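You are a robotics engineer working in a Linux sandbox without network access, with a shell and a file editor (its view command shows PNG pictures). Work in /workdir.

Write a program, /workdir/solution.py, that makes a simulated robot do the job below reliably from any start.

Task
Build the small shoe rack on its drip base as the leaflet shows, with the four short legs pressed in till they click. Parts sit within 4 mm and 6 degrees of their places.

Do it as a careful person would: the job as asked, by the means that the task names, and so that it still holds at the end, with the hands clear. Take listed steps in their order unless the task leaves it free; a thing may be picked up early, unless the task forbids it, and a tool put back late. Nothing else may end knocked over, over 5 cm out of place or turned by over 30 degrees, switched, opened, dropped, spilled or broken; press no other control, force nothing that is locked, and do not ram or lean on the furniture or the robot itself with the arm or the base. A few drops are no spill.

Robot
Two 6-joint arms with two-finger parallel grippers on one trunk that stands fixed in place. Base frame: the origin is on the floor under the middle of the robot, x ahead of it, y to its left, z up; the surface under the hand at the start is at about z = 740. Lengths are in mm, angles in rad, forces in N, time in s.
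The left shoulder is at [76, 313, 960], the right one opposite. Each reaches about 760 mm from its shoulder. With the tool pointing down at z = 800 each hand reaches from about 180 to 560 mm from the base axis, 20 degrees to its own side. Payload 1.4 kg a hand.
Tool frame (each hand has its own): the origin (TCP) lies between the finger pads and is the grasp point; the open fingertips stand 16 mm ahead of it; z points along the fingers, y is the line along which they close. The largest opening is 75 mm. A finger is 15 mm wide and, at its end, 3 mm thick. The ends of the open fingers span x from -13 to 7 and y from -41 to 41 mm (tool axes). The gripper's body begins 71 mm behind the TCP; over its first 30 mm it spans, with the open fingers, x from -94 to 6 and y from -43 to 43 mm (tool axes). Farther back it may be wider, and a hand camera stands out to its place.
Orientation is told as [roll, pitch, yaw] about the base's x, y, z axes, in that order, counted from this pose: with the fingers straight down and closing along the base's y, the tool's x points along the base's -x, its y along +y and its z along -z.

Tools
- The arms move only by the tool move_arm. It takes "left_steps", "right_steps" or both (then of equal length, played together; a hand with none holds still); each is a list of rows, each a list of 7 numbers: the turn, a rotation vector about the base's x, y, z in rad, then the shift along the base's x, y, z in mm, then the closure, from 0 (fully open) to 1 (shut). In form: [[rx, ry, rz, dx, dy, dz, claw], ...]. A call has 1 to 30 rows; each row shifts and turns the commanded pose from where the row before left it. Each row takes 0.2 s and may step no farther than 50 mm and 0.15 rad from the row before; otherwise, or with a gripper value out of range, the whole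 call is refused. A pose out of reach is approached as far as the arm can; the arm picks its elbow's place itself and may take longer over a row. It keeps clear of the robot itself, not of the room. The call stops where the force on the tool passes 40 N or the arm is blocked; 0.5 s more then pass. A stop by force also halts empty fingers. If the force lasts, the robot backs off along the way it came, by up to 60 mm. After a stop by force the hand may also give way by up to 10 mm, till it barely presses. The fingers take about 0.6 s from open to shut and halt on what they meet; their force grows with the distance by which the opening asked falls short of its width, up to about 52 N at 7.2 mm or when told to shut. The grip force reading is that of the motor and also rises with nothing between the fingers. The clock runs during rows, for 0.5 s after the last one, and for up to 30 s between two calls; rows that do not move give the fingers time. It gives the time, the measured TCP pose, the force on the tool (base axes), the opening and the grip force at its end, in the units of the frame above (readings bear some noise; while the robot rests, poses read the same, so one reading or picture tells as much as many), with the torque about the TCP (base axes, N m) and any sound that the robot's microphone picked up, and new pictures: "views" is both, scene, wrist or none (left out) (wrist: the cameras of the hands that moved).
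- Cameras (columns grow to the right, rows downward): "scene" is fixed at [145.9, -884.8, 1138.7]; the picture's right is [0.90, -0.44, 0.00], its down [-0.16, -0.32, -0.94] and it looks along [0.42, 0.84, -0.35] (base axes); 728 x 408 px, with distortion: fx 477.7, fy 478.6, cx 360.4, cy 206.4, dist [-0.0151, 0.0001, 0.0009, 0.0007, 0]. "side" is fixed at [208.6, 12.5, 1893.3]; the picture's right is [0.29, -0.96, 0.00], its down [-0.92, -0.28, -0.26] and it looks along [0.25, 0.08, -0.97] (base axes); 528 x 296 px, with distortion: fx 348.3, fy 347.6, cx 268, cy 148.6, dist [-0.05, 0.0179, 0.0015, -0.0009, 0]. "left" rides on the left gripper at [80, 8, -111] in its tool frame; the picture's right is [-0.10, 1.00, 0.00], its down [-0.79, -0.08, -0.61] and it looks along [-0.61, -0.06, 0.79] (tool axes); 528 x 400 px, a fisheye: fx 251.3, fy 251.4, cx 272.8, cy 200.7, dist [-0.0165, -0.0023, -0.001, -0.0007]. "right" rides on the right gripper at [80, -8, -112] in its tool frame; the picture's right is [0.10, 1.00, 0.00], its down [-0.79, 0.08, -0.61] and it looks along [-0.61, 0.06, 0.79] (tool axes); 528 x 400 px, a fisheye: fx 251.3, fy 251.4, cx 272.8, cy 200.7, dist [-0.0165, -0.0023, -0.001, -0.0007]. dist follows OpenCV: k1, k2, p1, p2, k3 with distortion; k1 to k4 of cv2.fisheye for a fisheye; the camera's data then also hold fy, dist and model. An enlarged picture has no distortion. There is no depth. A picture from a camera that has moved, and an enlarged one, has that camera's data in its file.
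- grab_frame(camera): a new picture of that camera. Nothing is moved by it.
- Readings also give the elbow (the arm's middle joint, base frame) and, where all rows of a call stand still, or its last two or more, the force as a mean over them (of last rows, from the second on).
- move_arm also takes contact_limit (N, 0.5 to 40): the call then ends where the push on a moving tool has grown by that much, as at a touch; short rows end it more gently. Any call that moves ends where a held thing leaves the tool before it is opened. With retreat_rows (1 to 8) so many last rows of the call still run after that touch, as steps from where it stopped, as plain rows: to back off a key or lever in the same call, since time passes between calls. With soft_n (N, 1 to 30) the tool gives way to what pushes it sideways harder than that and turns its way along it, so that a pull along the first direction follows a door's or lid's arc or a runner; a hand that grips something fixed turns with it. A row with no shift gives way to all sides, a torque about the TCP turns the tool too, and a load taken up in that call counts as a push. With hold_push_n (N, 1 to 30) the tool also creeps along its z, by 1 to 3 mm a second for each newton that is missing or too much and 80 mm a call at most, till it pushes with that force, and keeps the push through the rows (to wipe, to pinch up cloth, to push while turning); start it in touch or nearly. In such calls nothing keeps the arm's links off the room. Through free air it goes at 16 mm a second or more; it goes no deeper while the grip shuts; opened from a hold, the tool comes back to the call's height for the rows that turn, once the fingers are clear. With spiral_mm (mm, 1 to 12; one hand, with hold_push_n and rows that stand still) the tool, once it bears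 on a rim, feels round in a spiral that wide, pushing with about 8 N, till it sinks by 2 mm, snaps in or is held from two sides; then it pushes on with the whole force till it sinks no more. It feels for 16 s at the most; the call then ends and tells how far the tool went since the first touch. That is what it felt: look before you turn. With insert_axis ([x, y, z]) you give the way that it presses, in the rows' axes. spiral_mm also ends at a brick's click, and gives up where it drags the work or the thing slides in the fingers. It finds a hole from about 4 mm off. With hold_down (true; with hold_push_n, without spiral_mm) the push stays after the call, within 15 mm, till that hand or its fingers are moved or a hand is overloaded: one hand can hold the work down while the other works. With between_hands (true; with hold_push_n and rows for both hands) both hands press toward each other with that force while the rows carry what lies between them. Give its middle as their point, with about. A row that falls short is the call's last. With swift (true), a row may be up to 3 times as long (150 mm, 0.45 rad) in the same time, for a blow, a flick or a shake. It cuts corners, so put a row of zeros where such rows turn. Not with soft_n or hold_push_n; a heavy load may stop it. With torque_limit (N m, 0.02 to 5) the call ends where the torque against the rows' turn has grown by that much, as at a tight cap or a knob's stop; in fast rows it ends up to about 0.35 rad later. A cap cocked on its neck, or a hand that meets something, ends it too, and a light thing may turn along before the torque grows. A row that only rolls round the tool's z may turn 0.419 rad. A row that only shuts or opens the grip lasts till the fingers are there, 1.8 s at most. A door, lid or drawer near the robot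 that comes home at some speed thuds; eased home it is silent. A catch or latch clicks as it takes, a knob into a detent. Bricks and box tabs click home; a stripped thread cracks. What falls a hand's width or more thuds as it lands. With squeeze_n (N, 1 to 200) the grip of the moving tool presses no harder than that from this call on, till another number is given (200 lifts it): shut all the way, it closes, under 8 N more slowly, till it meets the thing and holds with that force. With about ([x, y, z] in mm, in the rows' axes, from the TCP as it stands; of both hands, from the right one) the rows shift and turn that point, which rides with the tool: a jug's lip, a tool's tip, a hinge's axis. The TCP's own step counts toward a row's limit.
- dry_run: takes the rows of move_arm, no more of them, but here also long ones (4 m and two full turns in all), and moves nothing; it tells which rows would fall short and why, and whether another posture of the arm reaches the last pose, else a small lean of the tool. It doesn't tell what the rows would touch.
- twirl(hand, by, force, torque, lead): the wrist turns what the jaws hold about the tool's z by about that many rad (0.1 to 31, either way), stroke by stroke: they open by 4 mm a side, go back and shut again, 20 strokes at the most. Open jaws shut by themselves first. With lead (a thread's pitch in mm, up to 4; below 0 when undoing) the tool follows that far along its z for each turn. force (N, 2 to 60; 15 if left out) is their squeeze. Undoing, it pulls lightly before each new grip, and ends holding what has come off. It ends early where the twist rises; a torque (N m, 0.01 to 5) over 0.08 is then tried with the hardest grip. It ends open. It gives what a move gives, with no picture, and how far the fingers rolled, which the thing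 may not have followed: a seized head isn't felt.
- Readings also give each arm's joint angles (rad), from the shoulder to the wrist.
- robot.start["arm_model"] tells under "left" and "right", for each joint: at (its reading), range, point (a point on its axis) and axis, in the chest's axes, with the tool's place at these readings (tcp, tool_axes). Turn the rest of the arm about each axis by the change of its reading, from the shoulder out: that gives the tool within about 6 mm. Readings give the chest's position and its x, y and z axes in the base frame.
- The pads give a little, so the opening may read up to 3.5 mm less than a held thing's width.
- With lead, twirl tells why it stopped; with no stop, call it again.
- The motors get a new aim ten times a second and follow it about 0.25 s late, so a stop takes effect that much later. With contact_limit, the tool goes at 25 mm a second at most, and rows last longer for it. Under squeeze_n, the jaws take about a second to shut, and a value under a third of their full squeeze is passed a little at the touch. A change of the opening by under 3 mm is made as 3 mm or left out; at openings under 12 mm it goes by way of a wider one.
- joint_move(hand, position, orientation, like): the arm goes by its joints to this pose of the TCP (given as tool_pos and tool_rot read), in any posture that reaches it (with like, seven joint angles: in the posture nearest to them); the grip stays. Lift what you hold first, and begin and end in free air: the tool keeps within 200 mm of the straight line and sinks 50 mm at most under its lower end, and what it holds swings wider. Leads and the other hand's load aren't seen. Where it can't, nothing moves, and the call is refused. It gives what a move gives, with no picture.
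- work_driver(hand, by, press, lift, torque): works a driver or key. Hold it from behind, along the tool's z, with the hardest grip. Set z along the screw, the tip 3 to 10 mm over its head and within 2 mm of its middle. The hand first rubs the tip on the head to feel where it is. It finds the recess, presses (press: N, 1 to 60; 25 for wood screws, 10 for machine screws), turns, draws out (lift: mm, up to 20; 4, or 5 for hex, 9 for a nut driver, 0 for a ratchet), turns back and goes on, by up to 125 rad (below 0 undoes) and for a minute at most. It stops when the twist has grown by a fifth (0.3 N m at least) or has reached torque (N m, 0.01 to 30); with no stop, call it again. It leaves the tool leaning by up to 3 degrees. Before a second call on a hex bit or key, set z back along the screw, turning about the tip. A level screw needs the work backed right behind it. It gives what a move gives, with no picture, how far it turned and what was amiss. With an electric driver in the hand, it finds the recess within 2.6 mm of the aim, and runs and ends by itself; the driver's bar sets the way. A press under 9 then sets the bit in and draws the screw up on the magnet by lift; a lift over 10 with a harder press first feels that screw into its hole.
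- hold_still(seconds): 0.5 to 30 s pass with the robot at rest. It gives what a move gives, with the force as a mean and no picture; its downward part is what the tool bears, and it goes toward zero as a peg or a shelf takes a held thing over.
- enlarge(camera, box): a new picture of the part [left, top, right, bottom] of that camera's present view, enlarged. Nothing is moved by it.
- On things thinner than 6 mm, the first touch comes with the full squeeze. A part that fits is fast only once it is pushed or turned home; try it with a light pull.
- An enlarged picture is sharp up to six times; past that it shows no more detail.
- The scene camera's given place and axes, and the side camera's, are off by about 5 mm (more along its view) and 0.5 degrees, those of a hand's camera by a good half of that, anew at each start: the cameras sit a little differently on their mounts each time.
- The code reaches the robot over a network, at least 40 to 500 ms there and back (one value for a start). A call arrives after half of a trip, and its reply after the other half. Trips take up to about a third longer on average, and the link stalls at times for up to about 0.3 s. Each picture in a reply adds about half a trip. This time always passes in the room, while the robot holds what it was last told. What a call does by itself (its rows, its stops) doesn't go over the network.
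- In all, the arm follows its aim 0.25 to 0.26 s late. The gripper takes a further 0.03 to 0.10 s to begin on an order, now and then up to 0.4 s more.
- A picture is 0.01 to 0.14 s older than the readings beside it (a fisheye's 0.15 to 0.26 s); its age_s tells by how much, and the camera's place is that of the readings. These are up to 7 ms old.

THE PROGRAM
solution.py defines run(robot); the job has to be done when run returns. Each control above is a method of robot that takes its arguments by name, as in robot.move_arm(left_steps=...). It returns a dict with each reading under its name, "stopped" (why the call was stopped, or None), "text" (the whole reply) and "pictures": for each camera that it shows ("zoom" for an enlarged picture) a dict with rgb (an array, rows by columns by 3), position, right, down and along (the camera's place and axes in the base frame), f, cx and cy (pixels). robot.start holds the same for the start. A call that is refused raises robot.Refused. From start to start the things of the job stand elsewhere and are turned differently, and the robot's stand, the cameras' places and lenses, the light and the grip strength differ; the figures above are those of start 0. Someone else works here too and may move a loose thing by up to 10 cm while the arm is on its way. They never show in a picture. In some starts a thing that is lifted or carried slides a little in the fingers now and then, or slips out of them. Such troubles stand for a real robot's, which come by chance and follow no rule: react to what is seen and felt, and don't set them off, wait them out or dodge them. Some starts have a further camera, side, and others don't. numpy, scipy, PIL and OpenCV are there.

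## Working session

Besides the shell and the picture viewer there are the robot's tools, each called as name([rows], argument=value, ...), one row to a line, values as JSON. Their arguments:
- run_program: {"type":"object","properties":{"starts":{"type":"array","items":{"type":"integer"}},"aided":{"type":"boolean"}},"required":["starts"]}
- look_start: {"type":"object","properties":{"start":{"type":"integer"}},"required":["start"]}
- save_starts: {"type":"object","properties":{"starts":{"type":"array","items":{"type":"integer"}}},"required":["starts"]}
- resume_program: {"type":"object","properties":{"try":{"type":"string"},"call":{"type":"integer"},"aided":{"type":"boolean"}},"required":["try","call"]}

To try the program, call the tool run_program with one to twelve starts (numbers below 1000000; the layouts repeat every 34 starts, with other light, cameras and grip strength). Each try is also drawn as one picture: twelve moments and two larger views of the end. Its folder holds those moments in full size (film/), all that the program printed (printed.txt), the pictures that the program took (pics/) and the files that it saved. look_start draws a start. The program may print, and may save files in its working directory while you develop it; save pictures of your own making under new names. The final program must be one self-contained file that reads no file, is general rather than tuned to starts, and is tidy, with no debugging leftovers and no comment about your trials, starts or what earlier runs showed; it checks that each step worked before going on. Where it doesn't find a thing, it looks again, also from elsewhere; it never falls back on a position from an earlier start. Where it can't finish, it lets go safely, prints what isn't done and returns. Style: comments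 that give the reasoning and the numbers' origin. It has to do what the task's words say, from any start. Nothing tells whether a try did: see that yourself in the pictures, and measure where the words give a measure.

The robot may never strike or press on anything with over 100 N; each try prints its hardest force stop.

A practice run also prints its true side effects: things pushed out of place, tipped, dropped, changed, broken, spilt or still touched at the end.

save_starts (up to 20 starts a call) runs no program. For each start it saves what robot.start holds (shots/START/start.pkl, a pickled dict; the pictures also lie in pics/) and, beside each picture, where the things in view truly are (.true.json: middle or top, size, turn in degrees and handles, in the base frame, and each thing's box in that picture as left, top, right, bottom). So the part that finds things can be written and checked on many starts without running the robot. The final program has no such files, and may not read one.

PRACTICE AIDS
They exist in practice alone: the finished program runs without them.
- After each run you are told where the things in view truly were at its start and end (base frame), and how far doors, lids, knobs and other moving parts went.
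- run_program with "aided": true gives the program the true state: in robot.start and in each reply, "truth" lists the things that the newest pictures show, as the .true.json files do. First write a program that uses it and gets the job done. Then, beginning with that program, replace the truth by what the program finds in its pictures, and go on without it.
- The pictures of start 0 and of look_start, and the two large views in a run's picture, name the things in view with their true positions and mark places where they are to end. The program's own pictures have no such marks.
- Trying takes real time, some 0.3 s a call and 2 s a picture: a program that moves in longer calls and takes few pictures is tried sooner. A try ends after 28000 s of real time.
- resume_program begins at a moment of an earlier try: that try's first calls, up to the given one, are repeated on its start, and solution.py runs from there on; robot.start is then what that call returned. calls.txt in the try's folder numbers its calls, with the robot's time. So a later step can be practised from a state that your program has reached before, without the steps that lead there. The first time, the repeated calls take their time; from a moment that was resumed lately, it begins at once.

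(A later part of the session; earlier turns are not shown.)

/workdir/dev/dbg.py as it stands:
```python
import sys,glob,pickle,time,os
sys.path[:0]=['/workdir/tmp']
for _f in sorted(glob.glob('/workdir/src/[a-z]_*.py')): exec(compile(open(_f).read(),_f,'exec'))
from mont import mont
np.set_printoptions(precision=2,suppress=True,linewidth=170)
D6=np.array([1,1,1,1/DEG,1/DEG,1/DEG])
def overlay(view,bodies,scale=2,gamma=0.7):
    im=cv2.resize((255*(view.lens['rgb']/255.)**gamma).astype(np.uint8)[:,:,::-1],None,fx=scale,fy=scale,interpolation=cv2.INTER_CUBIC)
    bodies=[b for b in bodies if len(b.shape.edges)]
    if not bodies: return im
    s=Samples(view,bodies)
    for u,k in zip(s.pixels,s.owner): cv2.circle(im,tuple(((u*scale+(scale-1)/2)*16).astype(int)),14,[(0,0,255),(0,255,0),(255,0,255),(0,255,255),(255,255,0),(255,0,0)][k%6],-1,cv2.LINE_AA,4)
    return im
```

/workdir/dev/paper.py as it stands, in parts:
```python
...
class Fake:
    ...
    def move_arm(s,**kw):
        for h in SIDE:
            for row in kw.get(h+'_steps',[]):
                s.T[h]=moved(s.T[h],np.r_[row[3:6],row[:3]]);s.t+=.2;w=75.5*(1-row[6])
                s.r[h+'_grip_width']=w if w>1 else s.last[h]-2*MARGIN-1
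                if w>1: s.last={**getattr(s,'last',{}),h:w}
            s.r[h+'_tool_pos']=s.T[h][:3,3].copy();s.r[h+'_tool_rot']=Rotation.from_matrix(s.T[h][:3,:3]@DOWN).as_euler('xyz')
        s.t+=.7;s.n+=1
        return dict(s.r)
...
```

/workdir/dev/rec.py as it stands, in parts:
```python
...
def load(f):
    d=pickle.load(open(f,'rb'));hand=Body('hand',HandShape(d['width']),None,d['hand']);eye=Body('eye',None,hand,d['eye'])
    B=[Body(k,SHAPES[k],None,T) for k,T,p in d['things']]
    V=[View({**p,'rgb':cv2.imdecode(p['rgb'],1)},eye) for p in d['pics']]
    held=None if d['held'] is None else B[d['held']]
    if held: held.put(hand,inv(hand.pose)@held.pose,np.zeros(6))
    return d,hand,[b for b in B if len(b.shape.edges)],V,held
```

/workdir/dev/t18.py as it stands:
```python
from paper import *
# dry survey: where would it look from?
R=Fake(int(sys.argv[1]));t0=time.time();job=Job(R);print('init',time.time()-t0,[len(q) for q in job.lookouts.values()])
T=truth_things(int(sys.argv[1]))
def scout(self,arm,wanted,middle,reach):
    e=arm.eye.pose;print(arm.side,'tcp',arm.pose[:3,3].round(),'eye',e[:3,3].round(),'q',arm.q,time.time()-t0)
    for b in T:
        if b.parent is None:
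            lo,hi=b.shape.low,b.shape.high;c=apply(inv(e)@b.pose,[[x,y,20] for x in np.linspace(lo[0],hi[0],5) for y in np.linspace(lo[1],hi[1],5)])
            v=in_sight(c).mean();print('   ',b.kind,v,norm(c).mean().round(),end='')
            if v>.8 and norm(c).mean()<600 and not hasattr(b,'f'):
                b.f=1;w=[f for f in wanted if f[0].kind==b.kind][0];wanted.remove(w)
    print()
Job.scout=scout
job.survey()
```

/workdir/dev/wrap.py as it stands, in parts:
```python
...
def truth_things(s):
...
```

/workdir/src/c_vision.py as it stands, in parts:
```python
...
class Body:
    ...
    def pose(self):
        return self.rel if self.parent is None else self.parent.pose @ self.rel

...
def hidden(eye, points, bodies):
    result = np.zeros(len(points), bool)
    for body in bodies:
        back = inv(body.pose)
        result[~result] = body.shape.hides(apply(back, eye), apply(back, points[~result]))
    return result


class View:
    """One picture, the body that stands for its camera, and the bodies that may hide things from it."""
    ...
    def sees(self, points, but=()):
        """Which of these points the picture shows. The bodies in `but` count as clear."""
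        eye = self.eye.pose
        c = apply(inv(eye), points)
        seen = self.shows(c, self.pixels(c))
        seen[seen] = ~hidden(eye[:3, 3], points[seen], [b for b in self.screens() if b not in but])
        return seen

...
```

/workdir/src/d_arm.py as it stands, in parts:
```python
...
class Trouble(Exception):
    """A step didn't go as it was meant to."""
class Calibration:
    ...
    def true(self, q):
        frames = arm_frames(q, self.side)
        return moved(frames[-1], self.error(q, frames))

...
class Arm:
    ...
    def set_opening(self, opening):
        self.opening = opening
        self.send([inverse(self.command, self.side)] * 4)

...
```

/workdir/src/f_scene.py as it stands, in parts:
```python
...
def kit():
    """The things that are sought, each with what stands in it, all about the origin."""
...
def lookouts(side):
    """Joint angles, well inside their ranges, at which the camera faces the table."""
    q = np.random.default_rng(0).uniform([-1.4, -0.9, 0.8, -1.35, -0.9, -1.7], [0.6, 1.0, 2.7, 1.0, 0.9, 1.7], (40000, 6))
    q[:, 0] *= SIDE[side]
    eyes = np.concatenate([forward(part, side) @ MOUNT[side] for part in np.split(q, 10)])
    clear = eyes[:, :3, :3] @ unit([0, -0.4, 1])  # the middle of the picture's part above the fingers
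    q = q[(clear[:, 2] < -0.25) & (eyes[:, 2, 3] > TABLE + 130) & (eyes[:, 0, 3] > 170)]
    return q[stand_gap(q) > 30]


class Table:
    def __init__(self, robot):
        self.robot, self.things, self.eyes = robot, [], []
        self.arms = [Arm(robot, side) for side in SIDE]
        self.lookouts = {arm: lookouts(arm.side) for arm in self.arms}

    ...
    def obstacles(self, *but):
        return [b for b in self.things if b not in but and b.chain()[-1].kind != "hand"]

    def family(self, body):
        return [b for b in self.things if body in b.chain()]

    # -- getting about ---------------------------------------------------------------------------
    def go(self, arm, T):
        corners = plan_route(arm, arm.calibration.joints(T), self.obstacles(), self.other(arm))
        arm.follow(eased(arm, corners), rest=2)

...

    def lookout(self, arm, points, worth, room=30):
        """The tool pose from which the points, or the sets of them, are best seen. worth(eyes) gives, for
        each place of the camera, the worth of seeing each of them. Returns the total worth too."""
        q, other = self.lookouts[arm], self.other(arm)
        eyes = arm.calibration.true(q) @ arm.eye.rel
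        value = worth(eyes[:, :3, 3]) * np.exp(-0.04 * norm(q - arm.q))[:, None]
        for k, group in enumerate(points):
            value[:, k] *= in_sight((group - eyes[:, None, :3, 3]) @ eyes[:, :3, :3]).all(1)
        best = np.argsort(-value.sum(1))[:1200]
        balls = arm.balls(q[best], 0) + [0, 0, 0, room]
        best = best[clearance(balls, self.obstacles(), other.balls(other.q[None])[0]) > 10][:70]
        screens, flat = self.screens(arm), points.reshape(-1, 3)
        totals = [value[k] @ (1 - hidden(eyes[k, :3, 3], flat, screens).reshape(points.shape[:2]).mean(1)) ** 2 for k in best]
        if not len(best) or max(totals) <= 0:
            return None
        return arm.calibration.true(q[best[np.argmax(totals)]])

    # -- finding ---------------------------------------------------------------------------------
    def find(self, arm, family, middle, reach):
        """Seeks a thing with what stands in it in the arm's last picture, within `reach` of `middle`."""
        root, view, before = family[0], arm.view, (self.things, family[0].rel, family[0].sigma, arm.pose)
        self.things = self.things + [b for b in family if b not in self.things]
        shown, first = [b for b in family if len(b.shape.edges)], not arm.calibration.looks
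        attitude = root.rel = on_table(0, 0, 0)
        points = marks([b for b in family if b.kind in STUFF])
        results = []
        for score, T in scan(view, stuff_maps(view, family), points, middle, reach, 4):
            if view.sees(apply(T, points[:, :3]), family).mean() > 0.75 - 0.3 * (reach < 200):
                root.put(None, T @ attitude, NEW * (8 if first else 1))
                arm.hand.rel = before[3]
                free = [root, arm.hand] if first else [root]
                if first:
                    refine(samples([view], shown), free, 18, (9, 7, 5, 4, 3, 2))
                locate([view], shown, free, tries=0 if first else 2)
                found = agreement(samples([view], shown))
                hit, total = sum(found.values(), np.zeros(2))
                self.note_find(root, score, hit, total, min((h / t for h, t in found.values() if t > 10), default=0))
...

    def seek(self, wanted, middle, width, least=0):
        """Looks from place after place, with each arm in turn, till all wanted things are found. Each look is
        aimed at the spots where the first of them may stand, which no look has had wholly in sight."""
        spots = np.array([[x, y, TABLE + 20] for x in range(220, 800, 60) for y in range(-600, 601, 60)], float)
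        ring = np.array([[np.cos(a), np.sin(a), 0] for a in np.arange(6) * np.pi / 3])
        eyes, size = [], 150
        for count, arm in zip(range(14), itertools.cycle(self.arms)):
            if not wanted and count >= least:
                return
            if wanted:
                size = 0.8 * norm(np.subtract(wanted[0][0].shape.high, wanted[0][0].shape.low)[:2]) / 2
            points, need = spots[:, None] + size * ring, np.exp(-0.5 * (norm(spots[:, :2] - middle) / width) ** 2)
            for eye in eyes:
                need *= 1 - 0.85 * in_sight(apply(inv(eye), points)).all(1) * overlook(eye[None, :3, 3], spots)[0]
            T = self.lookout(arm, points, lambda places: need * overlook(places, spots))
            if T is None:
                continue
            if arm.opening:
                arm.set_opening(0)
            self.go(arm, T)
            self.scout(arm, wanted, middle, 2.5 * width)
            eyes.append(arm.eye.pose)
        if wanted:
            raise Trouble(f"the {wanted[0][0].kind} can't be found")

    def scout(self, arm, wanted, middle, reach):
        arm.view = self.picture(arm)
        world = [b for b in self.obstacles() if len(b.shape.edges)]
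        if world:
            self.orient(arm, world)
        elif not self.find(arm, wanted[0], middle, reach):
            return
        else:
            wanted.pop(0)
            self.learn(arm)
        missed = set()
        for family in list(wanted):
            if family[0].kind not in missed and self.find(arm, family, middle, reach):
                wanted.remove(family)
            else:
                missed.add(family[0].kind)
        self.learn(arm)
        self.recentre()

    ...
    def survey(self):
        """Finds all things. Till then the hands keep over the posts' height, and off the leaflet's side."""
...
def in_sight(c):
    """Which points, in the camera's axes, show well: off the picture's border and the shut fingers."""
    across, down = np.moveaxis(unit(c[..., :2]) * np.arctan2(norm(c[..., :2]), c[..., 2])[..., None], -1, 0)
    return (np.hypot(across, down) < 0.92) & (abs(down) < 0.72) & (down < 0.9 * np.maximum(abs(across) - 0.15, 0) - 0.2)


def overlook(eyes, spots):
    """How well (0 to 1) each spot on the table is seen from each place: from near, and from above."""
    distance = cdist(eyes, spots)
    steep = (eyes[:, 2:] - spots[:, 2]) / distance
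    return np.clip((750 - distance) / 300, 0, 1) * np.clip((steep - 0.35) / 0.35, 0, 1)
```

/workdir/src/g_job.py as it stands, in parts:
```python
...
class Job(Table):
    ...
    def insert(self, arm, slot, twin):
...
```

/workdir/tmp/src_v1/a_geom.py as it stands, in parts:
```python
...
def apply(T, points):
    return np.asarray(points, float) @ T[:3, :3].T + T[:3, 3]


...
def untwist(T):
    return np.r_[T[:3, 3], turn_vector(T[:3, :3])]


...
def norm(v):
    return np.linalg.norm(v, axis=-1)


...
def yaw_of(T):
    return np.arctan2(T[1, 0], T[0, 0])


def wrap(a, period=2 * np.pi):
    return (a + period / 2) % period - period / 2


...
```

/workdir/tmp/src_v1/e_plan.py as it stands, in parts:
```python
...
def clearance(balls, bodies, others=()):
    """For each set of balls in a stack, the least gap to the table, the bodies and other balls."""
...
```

```bash
cd /workdir/dev; export OMP_NUM_THREADS=1 OPENBLAS_NUM_THREADS=1; sed -i "s/w if w>1 else s.last\[h\]-2\*MARGIN-1/w if w>1 else max(getattr(s,'last',{}).get(h,0)-2*MARGIN-1,0)/" paper.py; python3 t18.py 0; python3 t18.py 3;python3 t18.py 2
```

```text
init 0.2559988498687744 [6561, 6639]
left tcp [ 348.  283. 1043.] eye [ 278.  399. 1082.] q [ 0.09 -0.41  2.03  0.91 -0.5  -1.16] 1.166701316833496
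    base 1.0 567.0    bar 0.0 335.0    bar 1.0 547.0    bar 1.0 448.0    bar 1.0 613.0    holder 0.08 426.0    rest 0.4 835.0
right tcp [ 296.   32. 1034.] eye [ 265.   -3. 1158.] q [ 1.32  0.18  1.77  0.8  -0.76  1.59] 2.040163278579712
    base 0.92 497.0    bar 0.0 536.0    bar 0.4 405.0    bar 0.0 428.0    bar 1.0 430.0    holder 0.96 592.0    rest 0.32 571.0
left tcp [ 325.  304. 1015.] eye [ 255.  414. 1071.] q [ 0.11 -0.48  2.15  0.92 -0.39 -1.24] 2.9469428062438965
    base 0.6 581.0    bar 0.2 332.0    bar 1.0 554.0    bar 1.0 455.0    bar 0.4 623.0    holder 0.48 434.0    rest 0.0 850.0
right tcp [ 390. -112. 1036.] eye [ 281. -171. 1083.] q [ 0.53  0.04  1.64  0.87 -0.05 -0.09] 3.8852009773254395
    base 0.88 467.0    bar 0.52 614.0    bar 0.0 352.0    bar 0.96 435.0    bar 0.0 345.0    holder 1.0 654.0    rest 0.12 426.0
left tcp [ 388.  149. 1040.] eye [ 324.  266. 1087.] q [-0.46 -0.19  1.91  0.7  -0.13 -0.81] 4.822826623916626
    base 0.8 474.0    bar 0.0 342.0    bar 1.0 453.0    bar 0.6 372.0    bar 1.0 505.0    holder 0.0 405.0    rest 0.48 712.0
right tcp [ 330. -165. 1067.] eye [ 203. -174. 1105.] q [ 0.29 -0.43  2.01  0.78  0.14 -0.72] 5.744089841842651
    base 0.68 528.0    bar 0.0 639.0    bar 0.0 383.0    bar 0.0 475.0    bar 0.2 393.0    holder 0.4 701.0    rest 0.8 481.0
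left tcp [350. -45. 999.] eye [ 294.   76. 1044.] q [-0.85  0.27  1.53  0.71 -0.11 -0.24] 6.624313831329346
    base 0.4 396.0    bar 0.0 397.0    bar 0.2 313.0    bar 0.0 300.0    bar 0.6 354.0    holder 0.0 459.0    rest 0.88 545.0
right tcp [ 383. -331.  973.] eye [ 348. -311. 1100.] q [ 0.4  -0.05  2.3   0.58 -0.84  1.67] 7.527755975723267
    base 0.04 521.0    bar 0.0 742.0    bar 0.0 440.0    bar 0.0 538.0    bar 0.0 397.0    holder 0.0 755.0    rest 0.4 381.0
left tcp [ 336.  193. 1029.] eye [ 279.  218. 1156.] q [-0.9  -0.23  2.2   0.83  0.82 -1.4 ] 8.46394681930542
    base 0.32 524.0    bar 1.0 424.0    bar 0.0 477.0    bar 0.0 425.0    bar 0.0 526.0    holder 1.0 494.0    rest 0.0 719.0
init 0.2895512580871582 [6561, 6639]
left tcp [ 383.  290. 1080.] eye [ 326.  406. 1116.] q [ 0.12 -0.35  1.91  0.88 -0.53 -1.33] 1.25846266746521
    base 1.0 679.0    bar 1.0 506.0    bar 1.0 647.0    bar 1.0 545.0    bar 1.0 698.0    holder 0.08 455.0    rest 0.12 910.0
right tcp [ 390. -112. 1036.] eye [ 279. -171. 1083.] q [ 0.53  0.04  1.64  0.87 -0.05 -0.09] 2.1595919132232666
    base 0.96 566.0    bar 1.0 443.0    bar 0.2 367.0    bar 1.0 457.0    bar 0.52 395.0    holder 1.0 657.0    rest 0.12 477.0
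left tcp [255.  90. 995.] eye [ 240.  119. 1126.] q [-1.32 -0.15  2.16  0.95  0.67 -1.37] 3.0259642601013184
    base 0.52 618.0    bar 1.0 430.0    bar 1.0 483.0    bar 1.0 468.0    bar 1.0 535.0    holder 0.24 540.0    rest 1.0 703.0
right tcp [ 454. -126.  955.] eye [ 432. -159. 1083.] q [ 0.05  0.44  1.76  0.74  0.85 -1.69] 3.9078197479248047
    base 0.76 461.0    bar 1.0 400.0    bar 0.0 330.0    bar 0.8 393.0    bar 0.0 335.0    holder 0.44 595.0    rest 0.0 429.0
left tcp [ 251.   65. 1023.] eye [ 172.  167. 1063.] q [-1.22 -0.29  2.09  0.7   0.57 -0.21] 4.764950275421143
    base 0.8 649.0    bar 0.4 428.0    bar 1.0 498.0    bar 0.6 479.0    bar 1.0 561.0    holder 0.0 532.0    rest 0.2 740.0
right tcp [ 391. -256. 1073.] eye [ 270. -261. 1129.] q [-0.12 -0.1   1.68  1.    0.41 -0.43] 5.660903453826904
    base 1.0 629.0    bar 0.0 532.0    bar 0.12 432.0    bar 0.04 540.0    bar 1.0 448.0    holder 0.32 752.0    rest 0.92 481.0
left tcp [309. 272. 998.] eye [ 285.  257. 1129.] q [-0.76 -0.31  2.36  0.99  0.83 -1.55] 6.520308971405029
    base 0.64 633.0    bar 0.52 449.0    bar 0.0 552.0    bar 1.0 488.0    bar 0.4 604.0    holder 1.0 482.0    rest 0.0 798.0
init 0.25316810607910156 [6561, 6639]
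left tcp [ 383.  290. 1080.] eye [ 325.  408. 1115.] q [ 0.12 -0.35  1.91  0.88 -0.53 -1.33] 1.144043207168579
    base 0.92 655.0    bar 1.0 529.0    bar 1.0 819.0    bar 1.0 553.0    bar 1.0 728.0    holder 0.4 416.0    rest 0.08 964.0
right tcp [ 390. -112. 1036.] eye [ 279. -173. 1083.] q [ 0.53  0.04  1.64  0.87 -0.05 -0.09] 1.9801051616668701
    base 0.56 401.0    bar 0.0 390.0    bar 0.0 362.0    bar 0.0 364.0    bar 0.0 334.0    holder 1.0 569.0    rest 0.0 482.0
left tcp [ 545.  208. 1094.] eye [ 538.  340. 1129.] q [-0.04  0.34  1.2   0.96 -0.68 -1.59] 2.811878204345703
    base 1.0 600.0    bar 0.72 577.0    bar 0.6 817.0    bar 1.0 567.0    bar 1.0 713.0    holder 0.08 403.0    rest 0.2 905.0
right tcp [ 454. -126.  955.] eye [ 429. -159. 1084.] q [ 0.05  0.44  1.76  0.74  0.85 -1.69] 3.6439292430877686
    base 0.32 358.0    bar 1.0 433.0    bar 0.0 414.0    bar 1.0 384.0    bar 0.08 355.0    holder 0.56 535.0    rest 0.0 465.0
left tcp [ 362.   27. 1016.] eye [ 290.  134. 1060.] q [-0.73  0.12  1.64  0.77 -0.06 -0.22] 4.473513126373291
    base 0.84 444.0    bar 0.0 329.0    bar 1.0 551.0    bar 0.32 338.0    bar 1.0 472.0    holder 0.0 372.0    rest 0.68 702.0
right tcp [231. -39. 939.] eye [ 210.  -59. 1070.] q [ 0.54  0.03  2.22  0.75  0.66 -1.55] 5.3327367305755615
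    base 0.2 427.0    bar 0.56 328.0    bar 0.0 411.0    bar 0.2 330.0    bar 0.0 371.0    holder 1.0 509.0    rest 0.0 577.0
left tcp [309. 272. 998.] eye [ 285.  258. 1132.] q [-0.76 -0.31  2.36  0.99  0.83 -1.55] 6.169799566268921
    base 0.28 568.0    bar 0.0 442.0    bar 0.0 693.0    bar 0.0 463.0    bar 0.0 613.0    holder 0.56 417.0    rest 0.0 842.0
right tcp [ 330. -165. 1067.] eye [ 201. -175. 1105.] q [ 0.29 -0.43  2.01  0.78  0.14 -0.72] 7.026379823684692
    base 0.72 459.0    bar 0.0 406.0    bar 0.0 382.0    bar 0.0 396.0    bar 0.0 371.0    holder 0.12 610.0    rest 0.44 527.0
left tcp [ 388.  149. 1040.] eye [ 328.  265. 1084.] q [-0.46 -0.19  1.91  0.7  -0.13 -0.81] 7.909075021743774
    base 0.92 529.0    bar 0.48 415.0    bar 1.0 678.0    bar 1.0 430.0    bar 1.0 590.0    holder 0.0 359.0    rest 0.12 821.0
right tcp [ 350. -421. 1097.] eye [ 241. -491. 1133.] q [-0.45 -0.62  2.2   0.56  0.35  1.39] 8.81316089630127
    base 0.8 586.0    bar 0.0 644.0    bar 0.0 412.0    bar 0.8 610.0    bar 0.68 465.0    holder 0.0 864.0    rest 0.4 438.0
left tcp [275. 192. 967.] eye [ 250.  183. 1101.] q [-1.14 -0.36  2.52  0.86  0.81 -1.66] 9.704782009124756
    base 0.76 515.0    bar 0.0 378.0    bar 0.0 612.0    bar 0.2 399.0    bar 0.4 539.0    holder 0.84 411.0    rest 0.0 772.0
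right tcp [ 414. -300.  991.] eye [ 392. -271. 1120.] q [ 0.46  0.18  1.97  0.89 -0.88  1.54] 10.561624526977539
    base 0.0 422.0    bar 0.0 503.0    bar 0.2 399.0    bar 0.0 456.0    bar 0.0 376.0    holder 0.0 648.0    rest 0.76 432.0
left tcp [264. 149. 990.] eye [ 193.  254. 1041.] q [-0.66 -0.46  2.2   0.81 -0.04 -0.34] 11.423143863677979
    base 0.56 549.0    bar 1.0 362.0    bar 1.0 645.0    bar 1.0 403.0    bar 1.0 571.0    holder 0.36 388.0    rest 0.04 825.0
right tcp [ 318.   30. 1113.] eye [ 301.  -93. 1162.] q [ 1.08 -0.05  1.64  0.67 -0.21  0.96] 12.291039228439331
    base 0.08 457.0    bar 0.4 432.0    bar 0.0 470.0    bar 0.2 414.0    bar 0.0 428.0    holder 0.96 560.0    rest 0.0 582.0Traceback (most recent call last):
  File "/workdir/dev/t18.py", line 15, in <module>
    job.survey()
    ~~~~~~~~~~^^
  File "/workdir/src/f_scene.py", line 269, in survey
    self.seek(wanted, [500, 0], 260, least=4)
    ~~~~~~~~~^^^^^^^^^^^^^^^^^^^^^^^^^^^^^^^^
  File "/workdir/src/f_scene.py", line 230, in seek
    raise Trouble(f"the {wanted[0][0].kind} can't be found")
dbg.Trouble: the rest can't be found
```

```bash
cd /workdir; python3 - <<'E'
p='src/f_scene.py';s=open(p).read()
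s=s.replace("uniform([-1.4, -0.9, 0.8, -1.35, -0.9, -1.7], [0.6, 1.0, 2.7, 1.0, 0.9, 1.7], (40000, 6))","uniform([-1.4, -0.9, 0.8, -0.6, -0.9, -1.7], [0.6, 1.0, 2.7, 1.38, 0.9, 1.7], (40000, 6))")
s=s.replace("self.robot, self.things, self.eyes = robot, [], []","self.robot, self.things, self.hints = robot, [], {}")
s=s.replace('''            if view.sees(apply(T, points[:, :3]), family).mean() > 0.75 - 0.3 * (reach < 200):
''','''            if (view.sees(apply(T, points[:, :3]), family).mean() < (0.8 if reach > 200 else 0.45)
                    or norm(T[:3, 3] + TABLE * EZ - arm.eye.pose[:3, 3]) > 650):
                if score > self.hints.get(root.kind, [0.4])[0]:
                    self.hints[root.kind] = score, apply(T, points[::len(points) // 24, :3])
            else:
''')
i=s.index('    def seek(');j=s.index('    def scout(')
s=s[:i]+'''    def seek(self, wanted, middle, width, least=0):
        """Looks from place after place, with each arm in turn, till all wanted things are found. A look is
        aimed at what an earlier one showed only in part or from afar, else at the spots seen the least."""
        spots = np.array([[x, y, TABLE + 20] for x in range(200, 800, 50) for y in range(-600, 601, 50)], float)
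        need, self.hints = np.exp(-0.5 * (norm(spots[:, :2] - middle) / width) ** 2), {}
        for count, arm in zip(range(16), itertools.cycle(self.arms)):
            if not wanted and count >= least:
                return
            hints = [kind for kind, (_, points) in self.hints.items()
                     if kind in [family[0].kind for family in wanted] and points[0, 1] * SIDE[arm.side] > -200]
            if hints:
                points = self.hints.pop(hints[0])[1]
                T = self.lookout(arm, points, lambda eyes: overlook(eyes, points))
            else:
                T = self.lookout(arm, spots, lambda eyes: need * overlook(eyes, spots))
            if T is not None:
                self.go(arm, T, opening=0)
                self.scout(arm, wanted, middle, 2.5 * width)
                eye = arm.eye.pose
                need *= 1 - 0.85 * in_sight(apply(inv(eye), spots)) * overlook(eye[None, :3, 3], spots)[0]
        if wanted:
            raise Trouble(f"the {wanted[0][0].kind} can't be found")

'''+s[j:]
s=s.replace('''    def go(self, arm, T):
''','''    def go(self, arm, T, opening=None):
        if opening is not None and opening != arm.opening:
            arm.set_opening(opening)
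''')
i=s.index('    def lookout(');j=s.index('    # -- finding')
s=s[:i]+'''    def lookout(self, arm, points, worth, room=30):
        """The tool pose from which the points are best seen, `room` clear of all else; None if there is none.
        worth(eyes) gives, for each place of the camera, the worth of seeing each point."""
        q, other = self.lookouts[arm], self.other(arm)
        eyes = arm.calibration.true(q) @ arm.eye.rel
        value = worth(eyes[:, :3, 3]) * np.exp(-0.04 * norm(q - arm.q))[:, None]
        for part in np.array_split(np.arange(len(q)), 8):
            value[part] *= in_sight((points - eyes[part, None, :3, 3]) @ eyes[part, :3, :3])
        best = np.argsort(-value.sum(1))[:1200]
        balls = arm.balls(q[best], 0) + [0, 0, 0, room]
        best = best[clearance(balls, self.obstacles(), other.balls(other.q[None])[0]) > 10][:80]
        screens = self.screens(arm)
        totals = [value[k] @ ~hidden(eyes[k, :3, 3], points, screens) for k in best]
        return arm.calibration.true(q[best[np.argmax(totals)]]) if max(totals, default=0) > 0 else None

'''+s[j:]
open(p,'w').write(s)
E
cat > dev/hooks.py <<'E'
import os
os.environ['OMP_NUM_THREADS']=os.environ['OPENBLAS_NUM_THREADS']='1'
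from wrap import *
import re
cv2.setNumThreads(1)
S=dict(n=0,calls=0,t=0,pics=0)
class Spy:
    def __init__(s,r): s.r=r;s.start=r.start;s.Refused=r.Refused
    def __getattr__(s,k):
        def f(**kw):
            S['calls']+=1;r=getattr(s.r,k)(**kw);S['pics']+=len(r.get('pictures') or {})
            if 'time' in r: S['t']=r['time']
            odd=[l for l in r['text'].split('\n') if not re.match(r'(time|left|right|chest|stops so|truth|picture|\s*$)',l)]
            if odd and k=='move_arm': print(f"   [{S['calls']}] !!",' | '.join(odd)[:400])
            return r
        return f
def hook(cls,name):
    def deco(g):
        f=getattr(cls,name);setattr(cls,name,lambda self,*a,**k:g(f,self,*a,**k))
    return deco
V=[]
@hook(Table,'picture')
def _(f,self,arm,points=None):
    v=f(self,arm,points);V.append(v);return v
def fmt(v): return '['+' '.join(f'{x:.1f}' for x in v)+']'
def record(self,**more):
    S['n']+=1;os.makedirs('ov',exist_ok=True);idx={b:i for i,b in enumerate(self.things)}
    pickle.dump(dict(arms=[dict(side=a.side,hand=a.pose,eye=a.eye.rel,width=a.width,q=a.q,held=idx.get(a.held),grip=a.grip.rel,sigma=a.hand.sigma,looks=list(a.calibration.looks)) for a in self.arms],
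        things=[(b.kind,b.pose,idx.get(b.parent),b.sigma) for b in self.things],pics=[(int(v.eye is self.arms[1].eye),{**v.lens,'rgb':cv2.imencode('.png',v.lens['rgb'])[1]}) for v in V],**more),open(f"ov/{S['n']:03d}.pkl",'wb'))
    for i,v in enumerate(V): cv2.imwrite(f"ov/{S['n']:03d}_{i}.jpg",overlay(v,self.things,1.5 if v.model else 1.1),[cv2.IMWRITE_JPEG_QUALITY,90])
    V.clear()
@hook(Table,'look')
def _(f,self,arms,focus=(),*a,**k):
    P=[x.pose.copy() for x in arms];before={b:b.pose.copy() for b in list(focus)+[self.base]};t0=time.process_time()
    r=f(self,arms,focus,*a,**k);n=len(V);record(self,before=P)
    print(f"  [{S['calls']}] look{S['n']} x{n}",*[x.side[0]+fmt(way(T,x.pose)*D6) for x,T in zip(arms,P)],' '.join(f"{b.kind}:{r.get(b,-1):.2f}{fmt(untwist(inv(T)@b.pose)*D6)}" for b,T in before.items()),
          *[f"held {r.get(x.held,-1):.2f}{fmt(untwist(x.grip.rel)*D6)}" for x in self.arms if x.held],f'{time.process_time()-t0:.1f}s',flush=True)
    return r
@hook(Table,'scout')
def _(f,self,arm,wanted,*a):
    P=arm.pose.copy();t0=time.process_time();f(self,arm,wanted,*a);record(self,before=[P])
    print(f"  [{S['calls']}] scout{S['n']}",arm.side[0],fmt(way(P,arm.pose)*D6),'wanted',[w[0].kind for w in wanted],{k:round(float(h[0]),2) for k,h in self.hints.items()},f'{time.process_time()-t0:.1f}s',flush=True)
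Table.note_find=lambda self,b,score,hit,total,worst:print(f"      find {b.kind} {score if isinstance(score,str) else round(float(score),2)} {b.pose[:2,3].round()} {yaw_of(b.pose)/DEG:.0f} hit {hit:.0f}/{total:.0f} worst {worst:.2f}")
def compare(job):
    T=[b for b in truth_things(start_number()) if b.parent is None]
    for b in job.things:
        if b.parent is None and b.kind in('base','bar','holder','rest'):
            t=min((t for t in T if t.kind==b.kind),key=lambda t:norm(t.pose[:3,3]-b.pose[:3,3]));print('   vs truth',b.kind,fmt((b.pose-t.pose)[:2,3]),f'{wrap(yaw_of(b.pose)-yaw_of(t.pose),np.pi if b.kind in("base","rest") else 2*np.pi)/DEG:.1f}')
@hook(Arm,'line')
def _(f,self,T,*a,**k):
    f(self,T,*a,**k);r=self.reply
    print(f"    [{S['calls']}] line {self.side[0]}",fmt(T[:3,3]),'err',fmt(way(T,self.pose)*D6),'F',np.round(r[self.side+'_ft_force'],0),k.get('force',''))
@hook(Arm,'shake')
def _(f,self,T,*a,**k):
    f(self,T,*a,**k);r=self.reply
    print(f"    [{S['calls']}] shake {self.side[0]}",fmt(T[:3,3]),'err',fmt(way(T,self.pose)*D6),'F',np.round(r[self.side+'_ft_force'],0),a)
@hook(Arm,'set_opening')
def _(f,self,o):
    P=self.pose.copy();f(self,o);print(f"    [{S['calls']}] open {self.side[0]} {o:.0f} -> {self.width}",fmt(way(P,self.pose)*D6))
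@hook(Table,'go')
def _(f,self,arm,T,*a,**k):
    f(self,arm,T,*a,**k);print(f"    [{S['calls']}] go {arm.side[0]}",fmt(T[:3,3]),'err',fmt(way(T,arm.pose)*D6),'q',arm.q,'t',S['t'])
def start_number(): return int(os.getcwd().split('start')[-1])
def checkpoint(job):
    os.makedirs('ck',exist_ok=True)
    r=job.robot;keep=[(a,a.reply,a.view) for a in job.arms];job.__dict__.pop('views',None);lo=job.lookouts
    job.robot=job.lookouts=None
    for a in job.arms: a.robot=None;a.reply={k:x for k,x in a.reply.items() if k!='pictures'};a.view=View(a.view.lens,a.eye)
    pickle.dump((job,S),open(f"ck/{S['calls']:04d}_{S['t']:.1f}.pkl",'wb'))
    job.robot=r;job.lookouts=lo
    for a,rep,v in keep: a.robot=r;a.reply=rep;a.view=v
    print(f"CHECKPOINT call {S['calls']} t {S['t']} pics {S['pics']} cpu {time.process_time():.0f}",flush=True)
def restore(robot):
    t=robot.start['time']
    if not t: return None
    f=sorted(glob.glob(f'/workdir/runs/*_start{start_number()}/ck/*_{t:.1f}.pkl'))[-1];print('RESTORE',f)
    job,s=pickle.load(open(f,'rb'));S.update(s);job.robot=Spy(robot);job.lookouts={a:lookouts(a.side) for a in job.arms}
    for a in job.arms: a.robot=job.robot
    for b in job.things:
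        if b.kind in SHAPES: b.shape=SHAPES[b.kind]
    return job
@hook(Job,'fill')
def _(f,self,*a,**k):
    checkpoint(self);return f(self,*a,**k)
E
cat > solution.py <<'E'
import sys;sys.path.insert(0,'/workdir/dev')
from hooks import *
def run(robot):
    try:
        job=Job(Spy(robot));job.survey();compare(job);msg='DONE'
    except Exception as e: traceback.print_exc(file=sys.stdout);msg=repr(e)
    print(' '*2600+msg)
E
cd dev; export OMP_NUM_THREADS=1 OPENBLAS_NUM_THREADS=1
cat > t19.py <<'E'
from hooks import *
# offline smoke test of find on the start's picture
s=int(sys.argv[1]);st=pickle.load(open(f'/workdir/shots/{s}/start.pkl','rb'))
class R:
    start=st
    def grab_frame(self,camera): return st
    def enlarge(self,camera,box): return dict(pictures=dict(zoom=st['pictures'][camera]))
job=Job(R());wanted=kit();job.base=wanted[0][0];os.makedirs(f'/workdir/tmp/x_start{s}',exist_ok=True);os.chdir(f'/workdir/tmp/x_start{s}')
job.scout(job.arms[1],wanted,[500,0],650);compare(job)
E
python3 t19.py 2; python3 t19.py 25; python3 t18.py 2
```

```text
      find base 0.76 [ 466. -113.] -88 hit 185/221 worst 0.84
      find base 0.75 [ 466. -114.] 92 hit 185/221 worst 0.84
      find base 0.61 [473. -37.] -88 hit 130/230 worst 0.56
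      find base 0.6 [474.  -8.] -89 hit 116/242 worst 0.48
      find hand learn [ 349. -183.] -180 hit 185/221 worst 0.00
      find holder 0.42 [266.   5.] -8 hit 90/250 worst 0.21
      find holder 0.36 [261. -30.] -8 hit 85/256 worst 0.19
      find holder 0.36 [435. 226.] 169 hit 92/182 worst 0.22
      find rest 0.89 [ 443. -477.] 87 hit 317/405 worst 0.67
      find rest 0.88 [ 443. -477.] -93 hit 317/405 worst 0.68
      find rest 0.77 [ 451. -515.] 87 hit 271/380 worst 0.10
      find rest 0.75 [ 445. -438.] -93 hit 287/413 worst 0.19
      find bar 0.96 [ 315. -226.] 172 hit 77/119 worst 0.65
      find bar 0.96 [ 315. -226.] -8 hit 80/118 worst 0.68
      find bar 0.92 [295. -12.] -10 hit 69/105 worst 0.66
      find bar 0.9 [295. -11.] 170 hit 73/103 worst 0.70
      find bar face [ 315. -226.] 172 hit 41/37 worst 0.00
      find bar 0.92 [295. -12.] -10 hit 69/105 worst 0.66
      find bar 0.9 [295. -11.] 170 hit 73/103 worst 0.70
      find bar 0.72 [289. -40.] -12 hit 57/110 worst 0.51
      find bar 0.67 [ 239. -324.] -6 hit 65/90 worst 0.73
      find bar face [295. -12.] -10 hit 43/37 worst 0.00
      find bar 0.67 [ 239. -324.] -6 hit 65/90 worst 0.73
      find bar 0.65 [494. 257.] 156 hit 23/52 worst 0.44
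      find bar face [ 239. -324.] 174 hit 41/50 worst 0.00
      find bar 0.65 [494. 257.] 156 hit 23/52 worst 0.44
      find bar 0.61 [491. 250.] -24 hit 21/50 worst 0.43
      find bar 0.61 [424. 311.] 173 hit 26/50 worst 0.53
      find hand learn [ 350. -185.] -180 hit 738/938 worst 0.00
  [0] scout1 r [0.9 -0.3 1.9 -0.3 -0.7 -0.0] wanted ['holder', 'bar'] {'bar': 0.61} 5.6s
   vs truth base [1.4 1.0] -0.6
   vs truth rest [-0.7 -0.2] -0.8
   vs truth bar [1.5 1.3] 0.1
   vs truth bar [0.8 2.8] -0.6
   vs truth bar [-0.1 0.5] -0.4
      find base 0.77 [434.  -3.] -90 hit 196/228 worst 0.86
      find base 0.76 [434.  -4.] 90 hit 196/228 worst 0.86
      find base 0.66 [437.  12.] -90 hit 171/227 worst 0.75
      find base 0.65 [436. -72.] 91 hit 135/213 worst 0.63
      find hand learn [ 317. -105.] -179 hit 196/228 worst 0.00
      find holder 0.46 [244. 116.] -1 hit 96/268 worst 0.21
      find holder 0.42 [243.  77.] 5 hit 91/275 worst 0.17
      find holder 0.35 [ 324. -160.] -165 hit 97/307 worst 0.16
      find rest 0.89 [ 442. -368.] 92 hit 291/397 worst 0.61
      find rest 0.83 [ 442. -368.] -88 hit 291/397 worst 0.61
      find rest 0.81 [ 418. -368.] -88 hit 275/418 worst 0.56
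      find rest 0.8 [ 444. -406.] 92 hit 260/393 worst 0.14
      find bar 0.92 [276. 109.] -3 hit 72/94 worst 0.76
      find bar 0.92 [276. 109.] 177 hit 77/96 worst 0.80
      find bar 0.8 [277. 128.] -4 hit 55/90 worst 0.62
      find bar 0.79 [ 297. -158.] -165 hit 83/118 worst 0.71
      find bar face [276. 109.] -3 hit 59/50 worst 0.00
      find bar 0.79 [ 297. -158.] -165 hit 83/118 worst 0.71
      find bar 0.75 [ 297. -158.] -165 hit 82/118 worst 0.70
      find bar 0.74 [ 297. -158.] 15 hit 86/118 worst 0.73
      find bar 0.68 [207. 152.] -1 hit 73/91 worst 0.80
      find bar face [207. 152.] 179 hit 54/47 worst 0.00
      find bar 0.79 [ 297. -158.] -165 hit 83/118 worst 0.71
      find bar 0.75 [ 297. -158.] -165 hit 82/118 worst 0.70
      find bar 0.74 [ 297. -158.] 15 hit 86/118 worst 0.73
      find bar 0.65 [ 315. -224.] 15 hit 48/109 worst 0.44
      find bar face [ 297. -158.] -165 hit 54/48 worst 0.00
      find bar 0.64 [ 234. -107.] 180 hit 56/99 worst 0.56
      find bar 0.63 [514. 363.] -24 hit 20/44 worst 0.46
      find bar 0.62 [ 234. -138.] -0 hit 75/98 worst 0.76
      find bar face [ 234. -138.] 180 hit 52/64 worst 0.00
      find hand learn [ 318. -105.] -179 hit 802/1028 worst 0.00
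  [0] scout1 r [1.1 1.5 1.0 1.0 -0.5 -0.0] wanted ['holder'] {'holder': 0.41, 'bar': 0.61} 6.8s
   vs truth base [-5.5 8.4] 4.1
   vs truth rest [18.7 6.2] 4.4
   vs truth bar [-14.1 -0.1] 3.8
   vs truth bar [-18.1 -5.4] 4.5
   vs truth bar [5.3 -1.0] 4.6
   vs truth bar [3.2 -6.4] 3.8
init 0.2971627712249756 [10778, 10785]
left tcp [270.  92. 994.] eye [ 260.   92. 1130.] q [-1.26  0.15  1.88  1.26  0.68 -1.18] 0.8069884777069092
    base 0.96 489.0    bar 0.0 381.0    bar 0.0 559.0    bar 0.0 390.0    bar 0.0 494.0    holder 0.92 456.0    rest 0.16 708.0
right tcp [ 437. -227. 1030.] eye [ 425. -228. 1164.] q [-0.16  0.28  1.54  1.26  0.63 -1.65] 1.2672500610351562
    base 0.64 444.0    bar 1.0 524.0    bar 0.2 459.0    bar 1.0 479.0    bar 0.4 423.0    holder 0.0 638.0    rest 0.0 487.0
left tcp [ 327. -167.  981.] eye [ 299. -165. 1115.] q [-1.34  0.91  0.85  1.18  0.81 -1.69] 1.711411476135254
    base 0.8 419.0    bar 0.2 417.0    bar 0.0 397.0    bar 0.4 390.0    bar 0.0 365.0    holder 0.64 577.0    rest 0.96 504.0
right tcp [ 438. -131. 1065.] eye [ 383. -142. 1187.] q [ 0.1   0.35  1.31  1.25  0.63 -1.33] 2.2030444145202637
    base 0.52 458.0    bar 0.8 492.0    bar 0.88 489.0    bar 1.0 458.0    bar 1.0 444.0    holder 0.4 595.0    rest 0.0 555.0
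```

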